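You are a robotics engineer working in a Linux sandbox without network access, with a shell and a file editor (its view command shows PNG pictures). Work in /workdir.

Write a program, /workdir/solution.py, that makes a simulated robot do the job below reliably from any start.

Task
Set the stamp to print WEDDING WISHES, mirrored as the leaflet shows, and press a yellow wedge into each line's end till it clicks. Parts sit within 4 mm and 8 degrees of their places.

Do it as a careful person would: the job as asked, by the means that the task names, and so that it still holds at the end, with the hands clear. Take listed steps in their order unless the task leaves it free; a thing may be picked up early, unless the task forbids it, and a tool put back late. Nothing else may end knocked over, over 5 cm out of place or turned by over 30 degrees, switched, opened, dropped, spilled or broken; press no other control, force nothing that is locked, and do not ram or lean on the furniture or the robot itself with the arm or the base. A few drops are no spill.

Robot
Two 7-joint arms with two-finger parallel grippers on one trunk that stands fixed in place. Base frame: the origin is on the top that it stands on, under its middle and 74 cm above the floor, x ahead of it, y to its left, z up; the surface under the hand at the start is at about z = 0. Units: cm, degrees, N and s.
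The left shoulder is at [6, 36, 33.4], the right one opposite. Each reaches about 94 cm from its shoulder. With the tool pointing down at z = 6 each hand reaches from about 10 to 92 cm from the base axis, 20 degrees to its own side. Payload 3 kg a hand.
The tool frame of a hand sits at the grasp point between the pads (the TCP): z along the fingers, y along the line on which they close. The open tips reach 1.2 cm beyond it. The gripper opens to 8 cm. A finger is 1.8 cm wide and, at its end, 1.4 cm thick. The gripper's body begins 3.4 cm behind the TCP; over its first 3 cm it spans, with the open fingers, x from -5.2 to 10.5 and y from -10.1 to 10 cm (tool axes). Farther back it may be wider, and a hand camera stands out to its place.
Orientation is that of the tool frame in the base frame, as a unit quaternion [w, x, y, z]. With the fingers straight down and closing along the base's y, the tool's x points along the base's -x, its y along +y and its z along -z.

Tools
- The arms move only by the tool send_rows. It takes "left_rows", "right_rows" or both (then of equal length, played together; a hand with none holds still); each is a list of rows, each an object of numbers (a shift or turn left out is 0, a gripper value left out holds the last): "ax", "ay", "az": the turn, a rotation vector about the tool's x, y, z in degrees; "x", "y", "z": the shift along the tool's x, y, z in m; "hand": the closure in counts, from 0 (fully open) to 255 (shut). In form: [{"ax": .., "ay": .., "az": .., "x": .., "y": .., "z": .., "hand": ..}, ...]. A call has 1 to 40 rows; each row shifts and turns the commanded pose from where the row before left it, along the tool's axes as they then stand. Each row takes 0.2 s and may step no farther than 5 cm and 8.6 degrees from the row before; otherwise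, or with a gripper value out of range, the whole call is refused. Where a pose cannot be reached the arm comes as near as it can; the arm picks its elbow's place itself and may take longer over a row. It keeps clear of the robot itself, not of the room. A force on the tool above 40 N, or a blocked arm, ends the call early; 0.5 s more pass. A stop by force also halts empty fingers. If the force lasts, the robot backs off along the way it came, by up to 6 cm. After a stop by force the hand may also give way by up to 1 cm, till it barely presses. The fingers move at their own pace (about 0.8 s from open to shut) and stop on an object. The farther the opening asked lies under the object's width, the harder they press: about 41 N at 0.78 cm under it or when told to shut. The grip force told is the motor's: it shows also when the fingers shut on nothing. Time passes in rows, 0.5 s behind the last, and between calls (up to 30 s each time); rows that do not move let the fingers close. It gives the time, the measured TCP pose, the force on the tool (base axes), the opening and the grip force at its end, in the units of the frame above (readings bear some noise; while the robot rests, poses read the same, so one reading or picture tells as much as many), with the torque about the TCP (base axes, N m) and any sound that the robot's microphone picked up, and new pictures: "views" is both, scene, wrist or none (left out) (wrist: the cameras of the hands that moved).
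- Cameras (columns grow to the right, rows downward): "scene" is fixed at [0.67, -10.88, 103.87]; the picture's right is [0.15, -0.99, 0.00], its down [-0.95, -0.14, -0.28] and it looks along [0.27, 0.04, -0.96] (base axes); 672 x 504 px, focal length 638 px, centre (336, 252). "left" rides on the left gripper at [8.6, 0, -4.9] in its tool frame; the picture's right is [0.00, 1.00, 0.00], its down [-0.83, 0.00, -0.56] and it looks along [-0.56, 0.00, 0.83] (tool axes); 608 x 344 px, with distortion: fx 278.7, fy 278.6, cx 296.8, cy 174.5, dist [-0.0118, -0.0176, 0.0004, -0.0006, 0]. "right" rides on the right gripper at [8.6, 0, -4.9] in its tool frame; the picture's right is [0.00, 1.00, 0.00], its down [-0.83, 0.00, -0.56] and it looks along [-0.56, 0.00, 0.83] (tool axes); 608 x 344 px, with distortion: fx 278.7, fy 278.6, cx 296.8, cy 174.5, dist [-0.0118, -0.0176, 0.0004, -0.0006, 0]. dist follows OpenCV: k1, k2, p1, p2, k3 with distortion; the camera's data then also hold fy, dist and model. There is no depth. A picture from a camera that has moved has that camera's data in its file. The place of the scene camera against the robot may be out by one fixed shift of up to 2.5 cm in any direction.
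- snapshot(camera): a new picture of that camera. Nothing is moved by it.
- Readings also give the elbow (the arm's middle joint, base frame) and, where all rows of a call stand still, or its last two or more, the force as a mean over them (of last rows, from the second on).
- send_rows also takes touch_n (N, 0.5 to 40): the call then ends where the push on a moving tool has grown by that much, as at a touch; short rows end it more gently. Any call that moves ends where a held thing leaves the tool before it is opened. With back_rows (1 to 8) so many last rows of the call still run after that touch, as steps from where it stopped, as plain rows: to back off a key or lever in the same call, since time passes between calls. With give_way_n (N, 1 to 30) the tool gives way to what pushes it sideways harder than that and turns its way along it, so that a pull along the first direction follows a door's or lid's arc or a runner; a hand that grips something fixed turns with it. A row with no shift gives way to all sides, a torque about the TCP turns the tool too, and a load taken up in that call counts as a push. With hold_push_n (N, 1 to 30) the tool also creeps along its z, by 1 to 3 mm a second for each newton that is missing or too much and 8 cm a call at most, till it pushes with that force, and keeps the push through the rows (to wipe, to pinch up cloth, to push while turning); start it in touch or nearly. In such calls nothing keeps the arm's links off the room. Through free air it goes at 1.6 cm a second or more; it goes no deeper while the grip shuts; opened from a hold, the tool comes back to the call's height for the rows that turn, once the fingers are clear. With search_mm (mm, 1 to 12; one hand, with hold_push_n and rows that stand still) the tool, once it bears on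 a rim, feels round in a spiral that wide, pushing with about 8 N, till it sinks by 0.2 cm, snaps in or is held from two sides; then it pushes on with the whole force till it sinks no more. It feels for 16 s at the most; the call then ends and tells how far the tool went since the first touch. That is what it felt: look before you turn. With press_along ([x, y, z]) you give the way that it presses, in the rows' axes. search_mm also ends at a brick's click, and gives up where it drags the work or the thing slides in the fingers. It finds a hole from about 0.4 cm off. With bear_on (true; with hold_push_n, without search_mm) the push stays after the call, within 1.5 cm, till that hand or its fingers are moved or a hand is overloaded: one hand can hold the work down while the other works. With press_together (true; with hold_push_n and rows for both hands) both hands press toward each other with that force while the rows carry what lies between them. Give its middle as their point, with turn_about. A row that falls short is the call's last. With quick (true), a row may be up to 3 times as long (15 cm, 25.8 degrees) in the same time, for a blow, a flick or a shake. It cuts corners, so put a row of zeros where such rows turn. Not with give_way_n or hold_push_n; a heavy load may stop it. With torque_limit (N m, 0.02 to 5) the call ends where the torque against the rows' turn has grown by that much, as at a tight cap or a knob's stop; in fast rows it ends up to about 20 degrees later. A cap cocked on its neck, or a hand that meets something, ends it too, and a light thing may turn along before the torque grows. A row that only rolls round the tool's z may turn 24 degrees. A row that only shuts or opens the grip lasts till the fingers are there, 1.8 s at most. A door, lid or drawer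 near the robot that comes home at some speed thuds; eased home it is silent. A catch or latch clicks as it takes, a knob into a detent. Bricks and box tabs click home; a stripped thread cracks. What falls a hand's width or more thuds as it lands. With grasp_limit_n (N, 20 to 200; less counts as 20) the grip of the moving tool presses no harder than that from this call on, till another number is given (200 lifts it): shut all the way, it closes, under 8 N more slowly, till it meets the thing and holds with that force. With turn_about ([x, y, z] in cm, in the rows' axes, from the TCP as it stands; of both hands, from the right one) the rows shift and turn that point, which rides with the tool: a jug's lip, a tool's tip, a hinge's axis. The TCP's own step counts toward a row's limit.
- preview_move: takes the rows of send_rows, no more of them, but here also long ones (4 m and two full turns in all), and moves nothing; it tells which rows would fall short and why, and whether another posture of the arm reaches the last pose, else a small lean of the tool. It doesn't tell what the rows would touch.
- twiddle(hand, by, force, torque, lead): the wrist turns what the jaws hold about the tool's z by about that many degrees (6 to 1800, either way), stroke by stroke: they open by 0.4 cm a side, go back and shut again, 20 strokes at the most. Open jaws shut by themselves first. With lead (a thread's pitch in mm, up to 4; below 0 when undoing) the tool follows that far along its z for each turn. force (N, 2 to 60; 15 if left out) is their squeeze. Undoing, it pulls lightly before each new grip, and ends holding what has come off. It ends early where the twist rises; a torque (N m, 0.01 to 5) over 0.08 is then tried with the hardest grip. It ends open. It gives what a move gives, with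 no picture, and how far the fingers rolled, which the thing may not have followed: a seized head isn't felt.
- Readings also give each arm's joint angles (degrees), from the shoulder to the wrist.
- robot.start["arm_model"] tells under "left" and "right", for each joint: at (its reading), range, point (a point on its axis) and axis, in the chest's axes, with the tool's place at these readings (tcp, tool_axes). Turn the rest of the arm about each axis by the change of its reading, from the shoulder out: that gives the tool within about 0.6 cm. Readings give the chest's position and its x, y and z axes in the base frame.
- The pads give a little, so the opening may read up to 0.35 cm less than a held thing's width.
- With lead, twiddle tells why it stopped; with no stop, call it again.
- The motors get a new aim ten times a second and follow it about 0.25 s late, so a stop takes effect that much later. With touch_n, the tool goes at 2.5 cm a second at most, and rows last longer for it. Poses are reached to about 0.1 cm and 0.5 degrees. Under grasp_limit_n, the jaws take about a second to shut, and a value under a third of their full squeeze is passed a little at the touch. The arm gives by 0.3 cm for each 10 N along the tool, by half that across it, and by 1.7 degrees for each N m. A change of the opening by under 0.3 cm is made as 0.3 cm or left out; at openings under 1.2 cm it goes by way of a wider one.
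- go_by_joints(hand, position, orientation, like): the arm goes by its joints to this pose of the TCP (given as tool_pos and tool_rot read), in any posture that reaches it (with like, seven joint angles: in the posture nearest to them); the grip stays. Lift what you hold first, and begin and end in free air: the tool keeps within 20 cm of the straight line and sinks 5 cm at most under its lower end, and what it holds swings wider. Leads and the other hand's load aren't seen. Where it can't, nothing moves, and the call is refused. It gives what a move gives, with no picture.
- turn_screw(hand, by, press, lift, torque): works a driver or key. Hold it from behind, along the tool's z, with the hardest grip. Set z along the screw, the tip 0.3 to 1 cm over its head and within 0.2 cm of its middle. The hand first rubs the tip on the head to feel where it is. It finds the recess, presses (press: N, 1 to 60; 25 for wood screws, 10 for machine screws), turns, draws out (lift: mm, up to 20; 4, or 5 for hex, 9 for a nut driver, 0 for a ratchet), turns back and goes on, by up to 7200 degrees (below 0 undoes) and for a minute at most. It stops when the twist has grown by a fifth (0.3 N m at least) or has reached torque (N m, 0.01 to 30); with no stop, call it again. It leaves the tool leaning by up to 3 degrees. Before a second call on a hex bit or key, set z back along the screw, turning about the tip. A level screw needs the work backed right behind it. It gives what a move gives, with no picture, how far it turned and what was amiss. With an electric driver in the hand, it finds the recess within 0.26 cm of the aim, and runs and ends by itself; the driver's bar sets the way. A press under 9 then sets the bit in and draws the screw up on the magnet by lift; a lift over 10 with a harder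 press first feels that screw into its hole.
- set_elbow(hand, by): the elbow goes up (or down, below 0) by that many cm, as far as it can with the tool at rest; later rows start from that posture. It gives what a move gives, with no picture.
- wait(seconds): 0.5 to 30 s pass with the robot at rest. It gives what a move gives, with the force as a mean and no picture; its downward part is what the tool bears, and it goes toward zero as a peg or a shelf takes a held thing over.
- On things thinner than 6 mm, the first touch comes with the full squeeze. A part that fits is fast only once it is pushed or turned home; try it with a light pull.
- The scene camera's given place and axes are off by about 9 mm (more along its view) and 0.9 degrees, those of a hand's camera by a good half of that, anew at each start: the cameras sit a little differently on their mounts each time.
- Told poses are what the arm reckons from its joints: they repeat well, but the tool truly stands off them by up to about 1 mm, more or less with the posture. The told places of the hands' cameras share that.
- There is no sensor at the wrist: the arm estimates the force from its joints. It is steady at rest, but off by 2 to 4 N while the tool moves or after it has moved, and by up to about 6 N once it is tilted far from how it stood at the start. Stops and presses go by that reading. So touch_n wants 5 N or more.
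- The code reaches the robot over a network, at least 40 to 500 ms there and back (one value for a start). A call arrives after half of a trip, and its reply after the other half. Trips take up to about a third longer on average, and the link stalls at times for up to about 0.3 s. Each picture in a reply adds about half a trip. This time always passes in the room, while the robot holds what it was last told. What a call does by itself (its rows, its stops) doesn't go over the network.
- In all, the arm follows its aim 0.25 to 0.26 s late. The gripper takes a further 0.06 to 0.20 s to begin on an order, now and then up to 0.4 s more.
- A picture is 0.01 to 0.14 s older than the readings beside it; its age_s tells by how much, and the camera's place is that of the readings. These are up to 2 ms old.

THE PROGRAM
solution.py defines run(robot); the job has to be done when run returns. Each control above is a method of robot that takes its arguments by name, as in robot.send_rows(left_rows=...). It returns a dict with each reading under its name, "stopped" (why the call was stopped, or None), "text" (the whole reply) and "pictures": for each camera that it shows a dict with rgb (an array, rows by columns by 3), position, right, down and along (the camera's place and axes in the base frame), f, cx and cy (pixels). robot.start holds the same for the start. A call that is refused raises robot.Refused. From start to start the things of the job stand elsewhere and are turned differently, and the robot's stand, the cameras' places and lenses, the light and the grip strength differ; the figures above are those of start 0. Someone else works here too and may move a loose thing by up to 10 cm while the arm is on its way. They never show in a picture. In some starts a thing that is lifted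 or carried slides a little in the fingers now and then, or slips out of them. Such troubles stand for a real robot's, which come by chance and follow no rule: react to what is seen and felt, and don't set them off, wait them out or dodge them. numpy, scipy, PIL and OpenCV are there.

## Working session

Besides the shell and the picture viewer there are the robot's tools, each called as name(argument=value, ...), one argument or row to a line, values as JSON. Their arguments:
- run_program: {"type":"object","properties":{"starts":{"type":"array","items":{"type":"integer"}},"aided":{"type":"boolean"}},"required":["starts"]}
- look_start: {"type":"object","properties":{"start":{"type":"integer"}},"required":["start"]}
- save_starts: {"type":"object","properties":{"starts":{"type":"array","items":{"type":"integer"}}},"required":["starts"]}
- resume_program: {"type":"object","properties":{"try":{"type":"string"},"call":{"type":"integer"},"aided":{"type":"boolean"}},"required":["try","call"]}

Start 0 reads:
time: 0.0
left_tool_pos: [48.51, -2.46, 31.08]
left_tool_rot: [0.0, -0.001, 1.0, 0.0]
left_wrist_force: [0.0, 0.0, 0.0]
left_ft_torque: [0.0, 0.0, 0.0]
left_opening: 7.99
left_gripper_force: 0.0
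left_joint angles: [37.7, 5.4, 4.6, 114.9, -0.5, 59.6, 42.5]
left_elbow: [14.4, 28.61, 64.1]
right_tool_pos: [37.75, -48.99, 33.34]
right_tool_rot: [0.0, 0.0, 1.0, 0.0]
right_wrist_force: [0.0, 0.0, 0.0]
right_ft_torque: [0.0, 0.0, 0.0]
right_opening: 7.99
right_gripper_force: 0.0
right_joint angles: [-22.2, -37.3, -0.1, 153.4, 0.0, 63.9, -22.2]
right_elbow: [-5.59, -31.3, 63.48]
chest position: [-0.02, 0.0, 33.41]
chest axes: [[1.0, 0.0004, 0.0], [-0.0004, 1.0, 0.0], [0.0, 0.0, 1.0]]
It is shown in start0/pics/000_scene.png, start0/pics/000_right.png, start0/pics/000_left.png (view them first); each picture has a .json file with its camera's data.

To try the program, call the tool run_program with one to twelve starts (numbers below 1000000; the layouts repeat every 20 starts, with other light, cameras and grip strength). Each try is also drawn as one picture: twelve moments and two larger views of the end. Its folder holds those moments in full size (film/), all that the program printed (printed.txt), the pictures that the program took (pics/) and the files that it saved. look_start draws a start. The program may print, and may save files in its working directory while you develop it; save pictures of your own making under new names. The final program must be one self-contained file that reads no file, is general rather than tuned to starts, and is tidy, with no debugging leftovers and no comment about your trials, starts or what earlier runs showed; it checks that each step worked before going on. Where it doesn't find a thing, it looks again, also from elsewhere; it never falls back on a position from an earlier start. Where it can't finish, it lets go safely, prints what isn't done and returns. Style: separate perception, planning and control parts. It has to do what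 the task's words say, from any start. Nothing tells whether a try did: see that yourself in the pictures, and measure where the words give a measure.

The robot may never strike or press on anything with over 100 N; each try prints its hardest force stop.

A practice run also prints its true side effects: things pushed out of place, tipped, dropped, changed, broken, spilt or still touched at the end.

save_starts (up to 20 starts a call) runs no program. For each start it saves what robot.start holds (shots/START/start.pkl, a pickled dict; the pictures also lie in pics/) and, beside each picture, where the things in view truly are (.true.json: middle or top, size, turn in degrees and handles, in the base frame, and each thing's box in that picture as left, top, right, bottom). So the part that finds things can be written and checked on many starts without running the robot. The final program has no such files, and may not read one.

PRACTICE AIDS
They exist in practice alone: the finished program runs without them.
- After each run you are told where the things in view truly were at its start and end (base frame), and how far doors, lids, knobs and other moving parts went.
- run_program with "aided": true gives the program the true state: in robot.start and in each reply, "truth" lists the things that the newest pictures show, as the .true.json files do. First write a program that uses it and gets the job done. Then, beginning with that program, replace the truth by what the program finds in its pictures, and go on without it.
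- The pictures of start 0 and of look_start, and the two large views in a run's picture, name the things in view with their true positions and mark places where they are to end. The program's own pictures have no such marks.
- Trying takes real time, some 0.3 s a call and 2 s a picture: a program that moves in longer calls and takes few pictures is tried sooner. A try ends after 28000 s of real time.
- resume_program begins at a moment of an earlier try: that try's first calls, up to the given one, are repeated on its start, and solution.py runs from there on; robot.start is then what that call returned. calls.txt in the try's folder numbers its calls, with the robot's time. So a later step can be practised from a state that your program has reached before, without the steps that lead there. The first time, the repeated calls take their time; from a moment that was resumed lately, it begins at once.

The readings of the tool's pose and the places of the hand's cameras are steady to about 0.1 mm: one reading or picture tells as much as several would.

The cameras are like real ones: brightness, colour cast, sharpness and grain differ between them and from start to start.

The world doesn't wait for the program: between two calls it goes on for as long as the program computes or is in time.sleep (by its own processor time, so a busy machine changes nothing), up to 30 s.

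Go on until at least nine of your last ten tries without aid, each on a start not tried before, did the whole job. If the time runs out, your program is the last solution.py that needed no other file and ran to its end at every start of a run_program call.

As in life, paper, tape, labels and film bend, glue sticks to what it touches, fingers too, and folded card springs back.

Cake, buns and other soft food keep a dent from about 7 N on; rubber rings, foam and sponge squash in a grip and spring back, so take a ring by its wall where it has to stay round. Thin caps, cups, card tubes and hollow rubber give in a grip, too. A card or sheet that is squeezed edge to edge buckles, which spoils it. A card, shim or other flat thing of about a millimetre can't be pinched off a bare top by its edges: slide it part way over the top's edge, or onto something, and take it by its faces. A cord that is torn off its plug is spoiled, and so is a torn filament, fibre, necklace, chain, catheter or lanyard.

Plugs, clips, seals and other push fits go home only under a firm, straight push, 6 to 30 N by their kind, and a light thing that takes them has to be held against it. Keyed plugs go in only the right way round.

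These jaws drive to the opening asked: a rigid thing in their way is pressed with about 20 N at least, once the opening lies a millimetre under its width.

```bash
cd /workdir; ls -laR . | head -50; cat start0/pics/*.json; nproc; free -g; python3 -c "import cv2, numpy, scipy; print(cv2.__version__, numpy.__version__, scipy.__version__)"; pip list 2>/dev/null
```

```text
.:
total 16
drwxr-xr-x  4 agent agent 4096 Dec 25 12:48 .
drwxr-xr-x 22 root  root  4096 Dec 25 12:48 ..
drwxr-xr-x  2 agent agent 4096 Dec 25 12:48 pics
drwxr-xr-x  3 agent agent 4096 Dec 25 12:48 start0

./pics:
total 8
drwxr-xr-x 2 agent agent 4096 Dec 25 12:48 .
drwxr-xr-x 4 agent agent 4096 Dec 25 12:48 ..

./start0:
total 12
drwxr-xr-x 3 agent agent 4096 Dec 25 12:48 .
drwxr-xr-x 4 agent agent 4096 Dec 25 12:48 ..
drwxr-xr-x 2 agent agent 4096 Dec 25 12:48 pics

./start0/pics:
total 1060
drwxr-xr-x 2 agent agent   4096 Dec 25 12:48 .
drwxr-xr-x 3 agent agent   4096 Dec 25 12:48 ..
-rw-r--r-- 1 agent agent    273 Jan  1  1970 000_left.json
-rw-r--r-- 1 agent agent 274885 Jan  1  1970 000_left.png
-rw-r--r-- 1 agent agent    271 Jan  1  1970 000_right.json
-rw-r--r-- 1 agent agent 279418 Jan  1  1970 000_right.png
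-rw-r--r-- 1 agent agent    193 Jan  1  1970 000_scene.json
-rw-r--r-- 1 agent agent 501669 Jan  1  1970 000_scene.png
{"position": [39.85, -2.53, 35.98], "right": [-0.002, 1.0, -0.0016], "down": [0.8264, 0.0026, 0.5629], "along": [0.5629, -0.0002, -0.8265], "f": 278.7, "cx": 296.8, "cy": 174.5, "fy": 278.6, "dist": [-0.0118, -0.0176, 0.0004, -0.0006, 0], "model": "radial", "age_s": 0.034}{"position": [29.2, -49.08, 38.36], "right": [-0.0012, 1.0, -0.001], "down": [0.8271, 0.0014, 0.562], "along": [0.562, -0.0001, -0.8271], "f": 278.7, "cx": 296.8, "cy": 174.5, "fy": 278.6, "dist": [-0.0118, -0.0176, 0.0004, -0.0006, 0], "model": "radial", "age_s": 0.022}{"position": [0.67, -10.88, 103.87], "right": [0.1476, -0.989, 0.0], "down": [-0.9501, -0.1418, -0.278], "along": [0.2749, 0.041, -0.9606], "f": 638.3, "cx": 336.0, "cy": 252.0, "age_s": 0.027}2
               total        used        free      shared  buff/cache   available
Mem:               3           0           3           0           0           3
Swap:              0           0           0
4.12.0 2.3.5 1.16.1
```

View /workdir/start0/pics/000_scene.png

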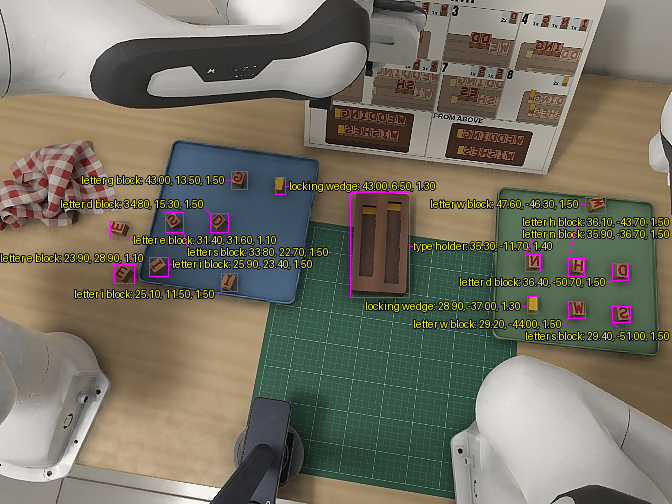

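View /workdir/start0/pics/000_left.png

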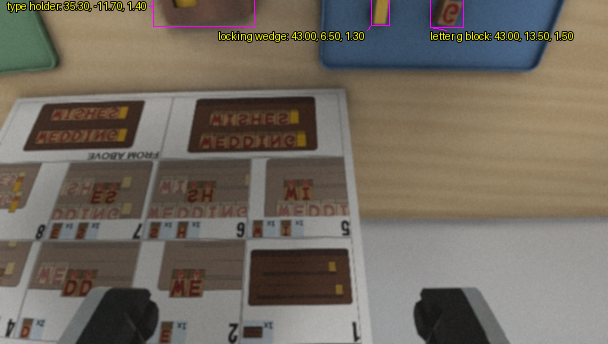

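View /workdir/start0/pics/000_right.png

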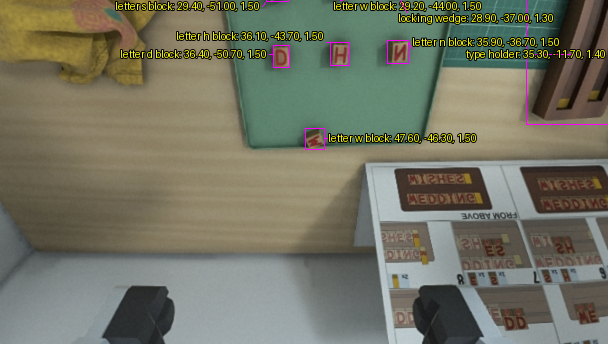

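save_starts(
  starts=[0,1,2,3,4,5,6,7,8,9,10,11,12,13,14,15,16,17,18,19],
)

```text
shots/0: start.pkl, pics/000_scene.true.json, pics/000_right.true.json, pics/000_left.true.json
shots/1: start.pkl, pics/000_scene.true.json, pics/000_right.true.json, pics/000_left.true.json
shots/2: start.pkl, pics/000_scene.true.json, pics/000_right.true.json, pics/000_left.true.json
shots/3: start.pkl, pics/000_scene.true.json, pics/000_right.true.json, pics/000_left.true.json
shots/4: start.pkl, pics/000_scene.true.json, pics/000_right.true.json, pics/000_left.true.json
shots/5: start.pkl, pics/000_scene.true.json, pics/000_right.true.json, pics/000_left.true.json
shots/6: start.pkl, pics/000_scene.true.json, pics/000_right.true.json, pics/000_left.true.json
shots/7: start.pkl, pics/000_scene.true.json, pics/000_right.true.json, pics/000_left.true.json
shots/8: start.pkl, pics/000_scene.true.json, pics/000_right.true.json, pics/000_left.true.json
shots/9: start.pkl, pics/000_scene.true.json, pics/000_right.true.json, pics/000_left.true.json
shots/10: start.pkl, pics/000_scene.true.json, pics/000_right.true.json, pics/000_left.true.json
shots/11: start.pkl, pics/000_scene.true.json, pics/000_right.true.json, pics/000_left.true.json
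shots/12: start.pkl, pics/000_scene.true.json, pics/000_right.true.json, pics/000_left.true.json
shots/13: start.pkl, pics/000_scene.true.json, pics/000_right.true.json, pics/000_left.true.json
shots/14: start.pkl, pics/000_scene.true.json, pics/000_right.true.json, pics/000_left.true.json
shots/15: start.pkl, pics/000_scene.true.json, pics/000_right.true.json, pics/000_left.true.json
shots/16: start.pkl, pics/000_scene.true.json, pics/000_right.true.json, pics/000_left.true.json
shots/17: start.pkl, pics/000_scene.true.json, pics/000_right.true.json, pics/000_left.true.json
shots/18: start.pkl, pics/000_scene.true.json, pics/000_right.true.json, pics/000_left.true.json
shots/19: start.pkl, pics/000_scene.true.json, pics/000_right.true.json, pics/000_left.true.json
```

```bash
cd /workdir; ls shots/0/pics; cat shots/0/pics/000_scene.true.json; python3 -c "
import pickle
d=pickle.load(open('shots/0/start.pkl','rb'))
for k,v in d.items():
    if k=='pictures':
        for c,p in v.items(): print(c,{a:(b if a!='rgb' else b.shape) for a,b in p.items()})
    else: print(k,repr(v))
"
```

```text
000_left.json
000_left.png
000_left.true.json
000_right.json
000_right.png
000_right.true.json
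000_scene.json
000_scene.png
000_scene.true.json
{"time_s": 0.0, "things": [{"name": "type holder", "centre": [35.3, -11.7, 1.4], "size": [17.0, 8.8, 2.7], "yaw": -175.0, "tilt": 0, "foot_top_z": [0.0, 2.7], "box": [350, 192, 409, 297]}, {"name": "letter w block", "centre": [29.2, -44.0, 1.5], "size": [1.8, 2.2, 2.2], "yaw": -84.0, "tilt": 0, "foot_top_z": [0.4, 2.6], "box": [568, 301, 585, 318]}, {"name": "letter e block", "centre": [31.4, 31.6, 1.1], "size": [1.8, 2.2, 2.2], "yaw": 175.0, "tilt": 0, "foot_top_z": [0.0, 2.2], "box": [110, 221, 129, 237]}, {"name": "letter d block", "centre": [36.4, -50.7, 1.5], "size": [1.8, 2.2, 2.2], "yaw": -88.0, "tilt": 0, "foot_top_z": [0.4, 2.6], "box": [612, 263, 628, 280]}, {"name": "letter d block", "centre": [34.8, 15.3, 1.5], "size": [1.8, 2.2, 2.2], "yaw": 56.0, "tilt": 0, "foot_top_z": [0.4, 2.6], "box": [210, 213, 228, 232]}, {"name": "letter i block", "centre": [25.9, 23.4, 1.5], "size": [1.8, 2.2, 2.2], "yaw": 47.0, "tilt": 0, "foot_top_z": [0.4, 2.6], "box": [149, 257, 168, 276]}, {"name": "letter n block", "centre": [35.9, -36.7, 1.5], "size": [1.8, 2.2, 2.2], "yaw": -84.0, "tilt": 0, "foot_top_z": [0.4, 2.6], "box": [525, 254, 540, 271]}, {"name": "letter g block", "centre": [43.0, 13.5, 1.5], "size": [1.8, 2.2, 2.2], "yaw": -97.0, "tilt": 0, "foot_top_z": [0.4, 2.6], "box": [231, 171, 247, 189]}, {"name": "letter w block", "centre": [47.6, -46.3, 1.5], "size": [1.8, 2.2, 2.2], "yaw": 24.0, "tilt": 0, "foot_top_z": [0.4, 2.6], "box": [585, 197, 605, 213]}, {"name": "letter i block", "centre": [25.1, 11.5, 1.5], "size": [1.8, 2.2, 2.2], "yaw": -99.0, "tilt": 0, "foot_top_z": [0.4, 2.6], "box": [221, 273, 237, 291]}, {"name": "letter s block", "centre": [29.4, -51.0, 1.5], "size": [1.8, 2.2, 2.2], "yaw": -79.0, "tilt":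 0, "foot_top_z": [0.4, 2.6], "box": [612, 306, 630, 322]}, {"name": "letter h block", "centre": [36.1, -43.7, 1.5], "size": [1.8, 2.2, 2.2], "yaw": -91.0, "tilt": 0, "foot_top_z": [0.4, 2.6], "box": [568, 258, 584, 276]}, {"name": "letter e block", "centre": [23.9, 28.9, 1.1], "size": [1.8, 2.2, 2.2], "yaw": 70.0, "tilt": 0, "foot_top_z": [0.0, 2.2], "box": [114, 264, 134, 283]}, {"name": "letter s block", "centre": [33.8, 22.7, 1.5], "size": [1.8, 2.2, 2.2], "yaw": 135.0, "tilt": 0, "foot_top_z": [0.4, 2.6], "box": [165, 212, 183, 232]}, {"name": "locking wedge", "centre": [43.0, 6.5, 1.3], "size": [1.2, 2.2, 1.8], "yaw": -90.0, "tilt": 0, "foot_top_z": [0.4, 2.2], "box": [275, 177, 285, 194]}, {"name": "locking wedge", "centre": [28.9, -37.0, 1.3], "size": [1.2, 2.2, 1.8], "yaw": -88.0, "tilt": 0, "foot_top_z": [0.4, 2.2], "box": [527, 296, 537, 313]}]}stopped None
text 'time: 0.0\nleft_tool_pos: [48.51, -2.46, 31.08]\nleft_tool_rot: [0.0, -0.001, 1.0, 0.0]\nleft_wrist_force: [0.0, 0.0, 0.0]\nleft_ft_torque: [0.0, 0.0, 0.0]\nleft_opening: 7.99\nleft_gripper_force: 0.0\nleft_joint angles: [37.7, 5.4, 4.6, 114.9, -0.5, 59.6, 42.5]\nleft_elbow: [14.4, 28.61, 64.1]\nright_tool_pos: [37.75, -48.99, 33.34]\nright_tool_rot: [0.0, 0.0, 1.0, 0.0]\nright_wrist_force: [0.0, 0.0, 0.0]\nright_ft_torque: [0.0, 0.0, 0.0]\nright_opening: 7.99\nright_gripper_force: 0.0\nright_joint angles: [-22.2, -37.3, -0.1, 153.4, 0.0, 63.9, -22.2]\nright_elbow: [-5.59, -31.3, 63.48]\nchest position: [-0.02, 0.0, 33.41]\nchest axes: [[1.0, 0.0004, 0.0], [-0.0004, 1.0, 0.0], [0.0, 0.0, 1.0]]'
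time 0.0
left_tool_pos [48.51, -2.46, 31.08]
left_tool_rot [0.0, -0.001, 1.0, 0.0]
left_wrist_force [0.0, 0.0, 0.0]
left_ft_torque [0.0, 0.0, 0.0]
left_opening 7.99
left_gripper_force 0.0
left_joint angles [37.7, 5.4, 4.6, 114.9, -0.5, 59.6, 42.5]
left_elbow [14.4, 28.61, 64.1]
right_tool_pos [37.75, -48.99, 33.34]
right_tool_rot [0.0, 0.0, 1.0, 0.0]
right_wrist_force [0.0, 0.0, 0.0]
right_ft_torque [0.0, 0.0, 0.0]
right_opening 7.99
right_gripper_force 0.0
right_joint angles [-22.2, -37.3, -0.1, 153.4, 0.0, 63.9, -22.2]
right_elbow [-5.59, -31.3, 63.48]
chest position [-0.02, 0.0, 33.41]
chest axes [[1.0, 0.0004, 0.0], [-0.0004, 1.0, 0.0], [0.0, 0.0, 1.0]]
scene {'position': array([  0.67, -10.88, 103.87]), 'right': array([ 0.1476, -0.989 ,  0.    ]), 'down': array([-0.9501, -0.1418, -0.278 ]), 'along': array([ 0.2749,  0.041 , -0.9606]), 'f': 638.3, 'cx': 336.0, 'cy': 252.0, 'age_s': 0.027, 'rgb': (504, 672, 3)}
right {'position': array([ 29.2 , -49.08,  38.36]), 'right': array([-0.0012,  1.    , -0.001 ]), 'down': array([0.8271, 0.0014, 0.562 ]), 'along': array([ 5.620e-01, -1.000e-04, -8.271e-01]), 'f': 278.7, 'cx': 296.8, 'cy': 174.5, 'fy': 278.6, 'dist': array([-0.0118, -0.0176,  0.0004, -0.0006,  0.    ]), 'model': 'radial', 'age_s': 0.022, 'rgb': (344, 608, 3)}
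left {'position': array([39.85, -2.53, 35.98]), 'right': array([-0.002 ,  1.    , -0.0016]), 'down': array([0.8264, 0.0026, 0.5629]), 'along': array([ 5.629e-01, -2.000e-04, -8.265e-01]), 'f': 278.7, 'cx': 296.8, 'cy': 174.5, 'fy': 278.6, 'dist': array([-0.0118, -0.0176,  0.0004, -0.0006,  0.    ]), 'model': 'radial', 'age_s': 0.034, 'rgb': (344, 608, 3)}
arm_model {'left': {'at': [37.68, 5.44, 4.6, 114.93, -0.49, 59.59, 42.54], 'range': [[-164.0, 164.0], [-99.0, 99.0], [-164.0, 164.0], [6.0, 174.0], [-164.0, 164.0], [-33.0, 179.0], [-209.0, 119.0]], 'point': [[6.0, 36.0, 0.0], [6.0, 36.0, 0.0], [8.37, 34.17, 31.46], [14.45, 28.64, 30.68], [42.0, 3.49, 18.39], [42.0, 3.49, 18.39], [48.49, -2.47, 7.7]], 'axis': [[0.0, 0.0, -1.0], [0.6112, 0.7914, 0.0], [-0.0751, 0.058, -0.9955], [0.6724, 0.7401, -0.0076], [-0.6361, 0.5831, 0.5054], [0.6756, 0.7372, -0.0002], [-0.0005, 0.0007, 1.0]], 'slides': [False, False, False, False, False, False, False], 'tcp': [48.49, -2.47, -2.3], 'tool_axes': [[-1.0, -0.0007, -0.0005], [-0.0007, 1.0, -0.0007], [0.0005, -0.0007, -1.0]]}, 'right': {'at': [-22.21, -37.3, -0.05, 153.43, -0.04, 63.89, -22.21], 'range': [[-164.0, 164.0], [-99.0, 99.0], [-164.0, 164.0], [6.0, 174.0], [-164.0, 164.0], [-33.0, 179.0], [-209.0, 119.0]], 'point': [[6.0, -36.0, 0.0], [6.0, -36.0, 0.0], [-11.73, -28.76, 25.14], [-5.66, -31.25, 30.14], [29.62, -45.67, 20.63], [29.62, -45.67, 20.63], [37.76, -49.0, 9.93]], 'axis': [[0.0, 0.0, 1.0], [0.378, 0.9258, 0.0], [-0.5611, 0.2291, 0.7954], [0.3786, 0.9255, 0.0006], [0.831, -0.3397, -0.4404], [0.3783, 0.9257, -0.0001], [-0.0004, 0.0, -1.0]], 'slides': [False, False, False, False, False, False, False], 'tcp': [37.75, -49.0, -0.07], 'tool_axes': [[-1.0, 0.0003, 0.0004], [0.0003, 1.0, 0.0], [-0.0004, 0.0, -1.0]]}}
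```

```bash
cd /workdir; mkdir -p dev tmp; cat > dev/mont.py <<'E'
import pickle, numpy as np, cv2
for g in range(5):
    ims=[]
    for s in range(g*4,g*4+4):
        d=pickle.load(open(f'shots/{s}/start.pkl','rb'))
        im=d['pictures']['scene']['rgb'].copy()
        cv2.putText(im,str(s),(5,25),0,1,(255,0,0),2)
        ims.append(im)
    m=np.vstack([np.hstack(ims[:2]),np.hstack(ims[2:])])
    cv2.imwrite(f'tmp/m{g}.png',m[...,::-1])
E
python3 dev/mont.py
```

```text
(no output)
```

View /workdir/tmp/m0.png

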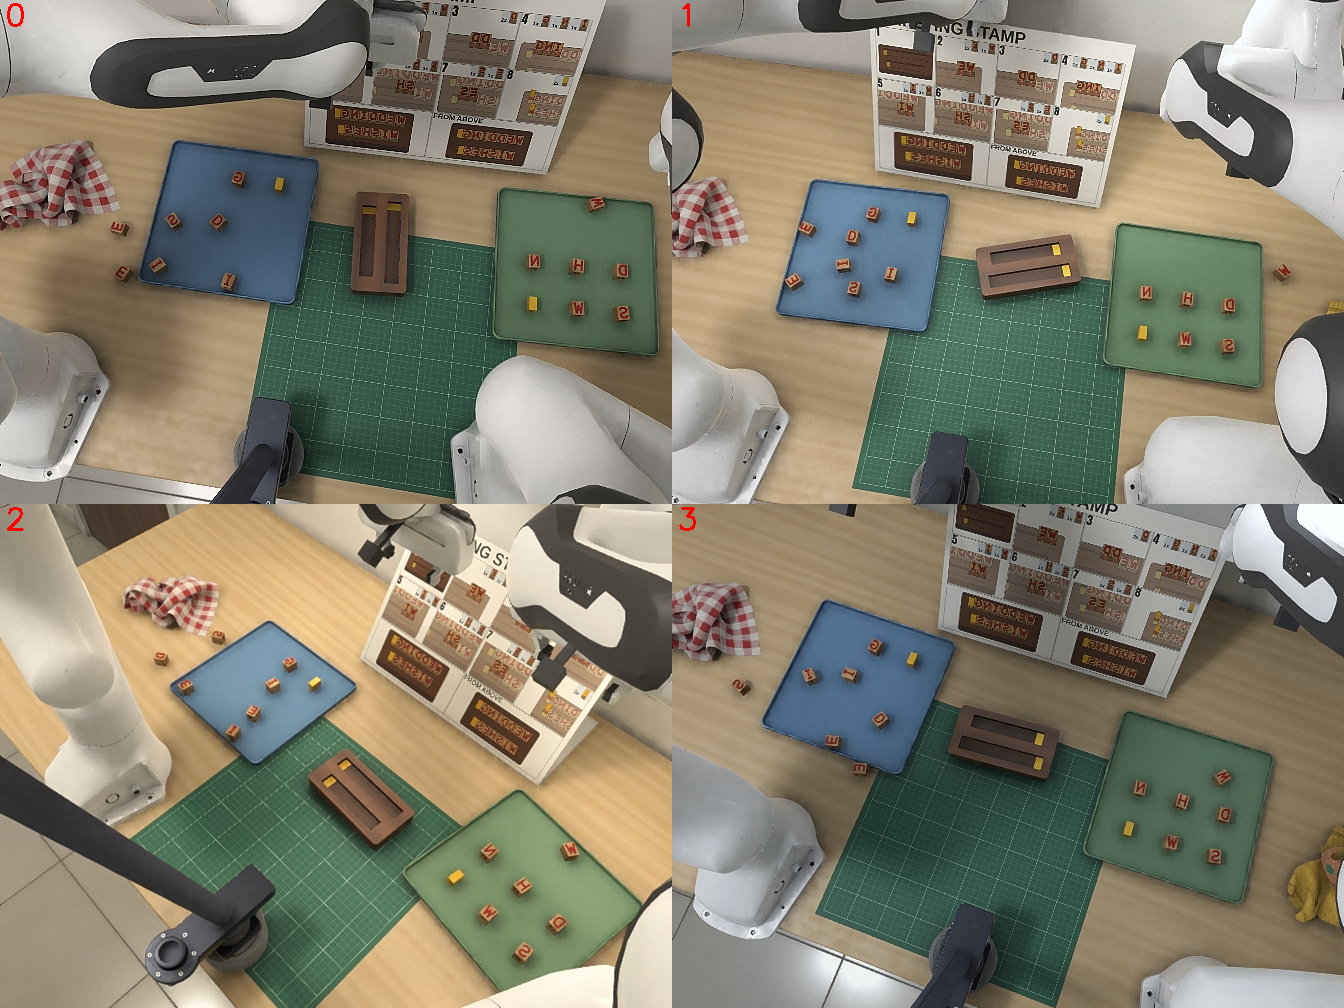

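View /workdir/tmp/m1.png

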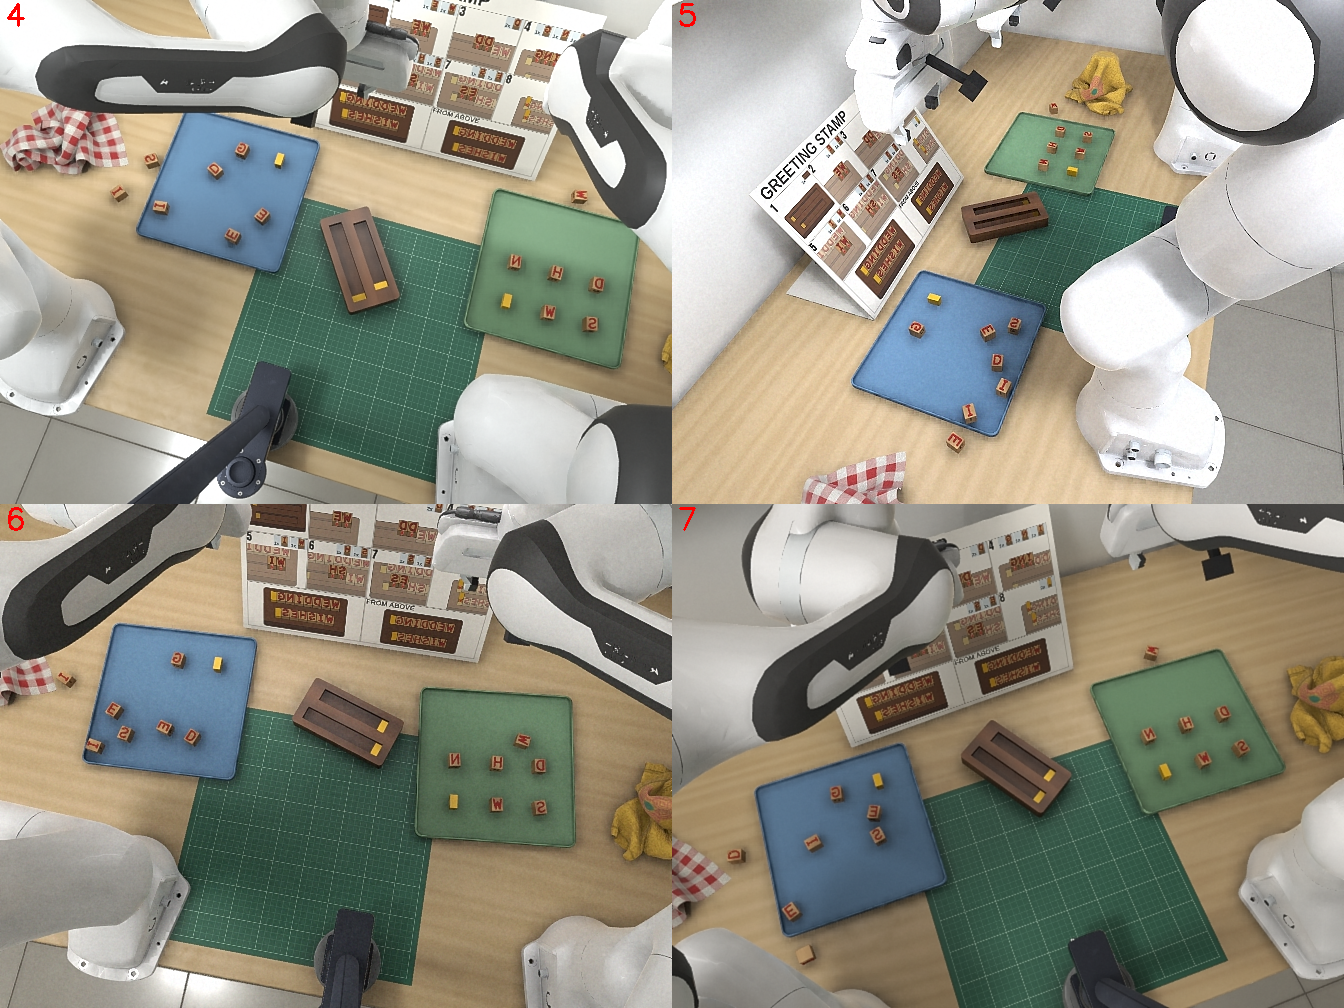

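View /workdir/tmp/m2.png

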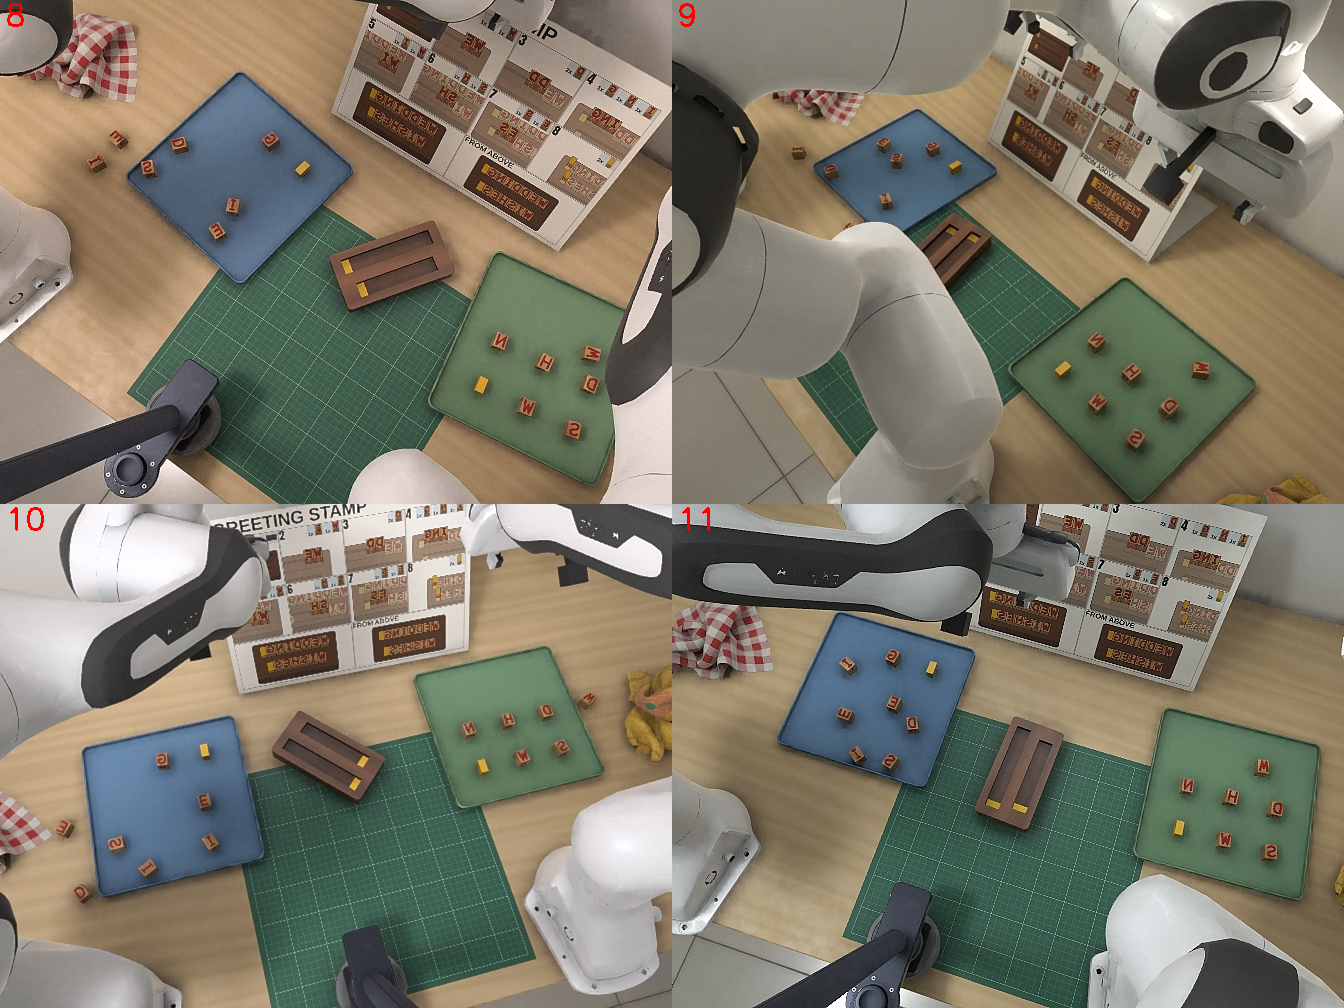

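View /workdir/tmp/m3.png

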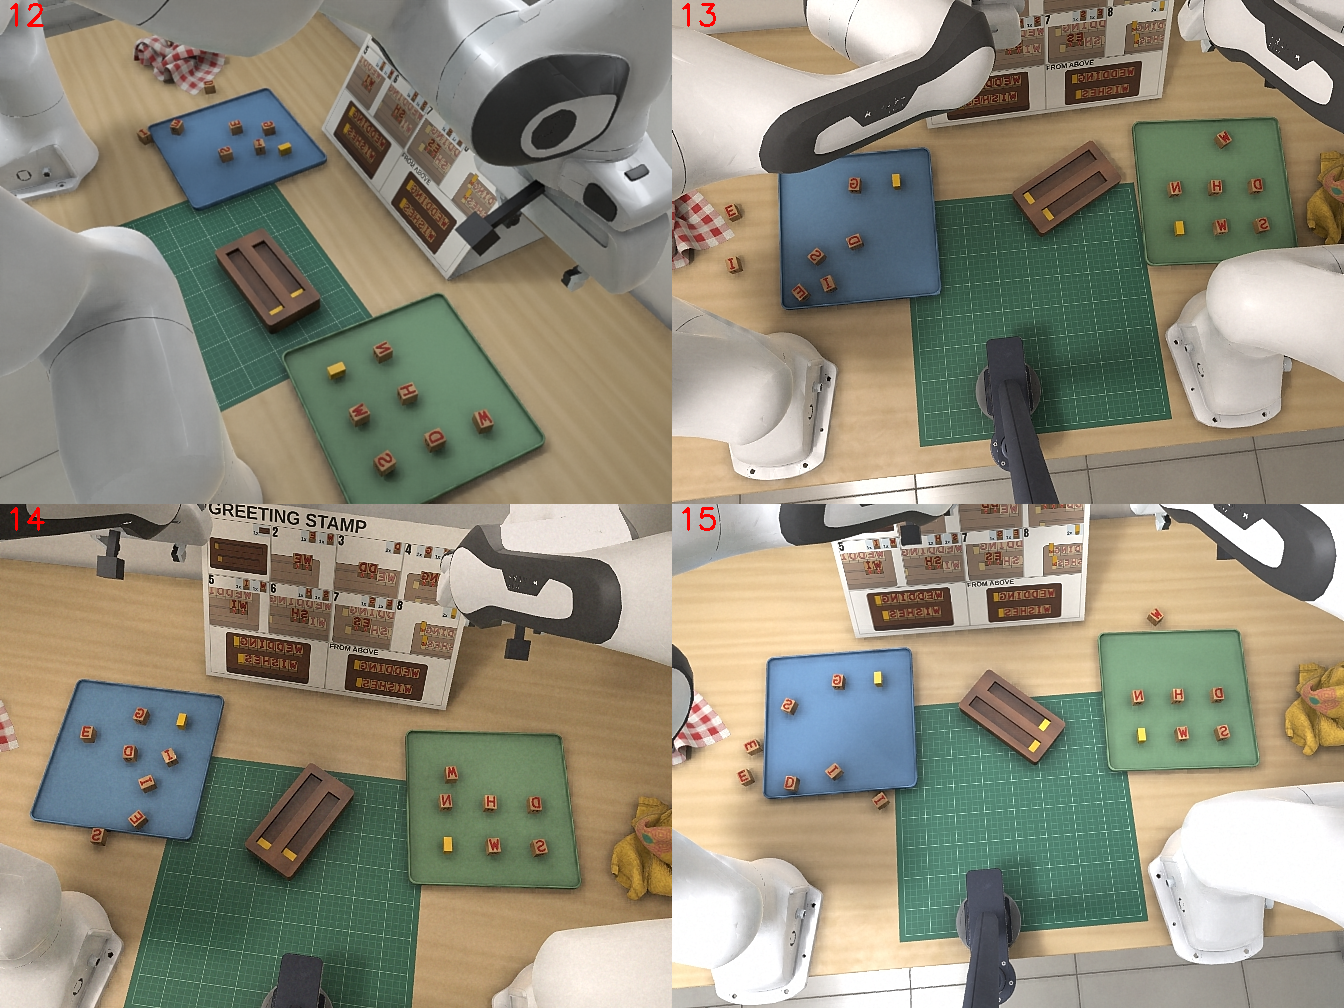

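View /workdir/tmp/m4.png

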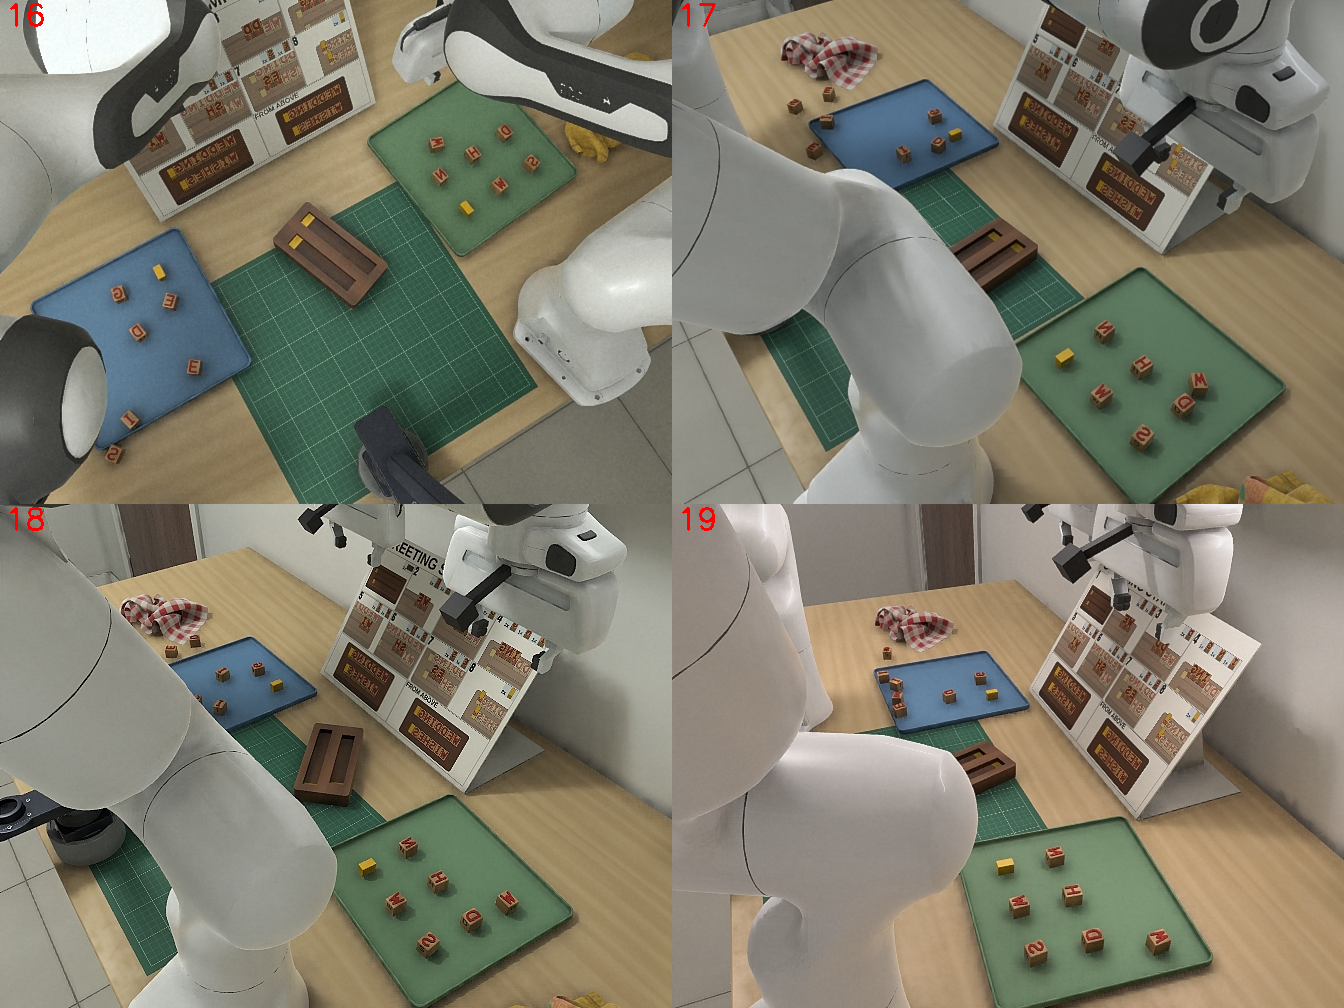

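look_start(
  start=1,
)

```text
time: 0.0
left_tool_pos: [65.21, 11.29, 27.12]
left_tool_rot: [0.0, 0.0, 1.0, 0.0]
left_wrist_force: [0.0, 0.0, 0.0]
left_ft_torque: [0.0, 0.0, 0.0]
left_opening: 7.99
left_gripper_force: 0.0
left_joint angles: [15.3, 19.4, 8.3, 101.8, -3.2, 59.1, 24.7]
left_elbow: [23.19, 30.11, 60.49]
right_tool_pos: [52.05, -32.1, 27.21]
right_tool_rot: [0.0, 0.0, 1.0, 0.0]
right_wrist_force: [0.0, 0.0, 0.0]
right_ft_torque: [0.0, 0.0, 0.0]
right_opening: 7.99
right_gripper_force: 0.1
right_joint angles: [0.3, -10.2, 4.5, 139.7, 1.1, 50.5, 4.0]
right_elbow: [8.5, -35.29, 66.0]
chest position: [0.01, -0.0, 33.4]
chest axes: [[1.0, 0.0004, 0.0], [-0.0004, 1.0, 0.0], [0.0, 0.0, 1.0]]
pictures: runs/002_start1/pics/000_scene.png, runs/002_start1/pics/000_right.png, runs/002_start1/pics/000_left.png
```

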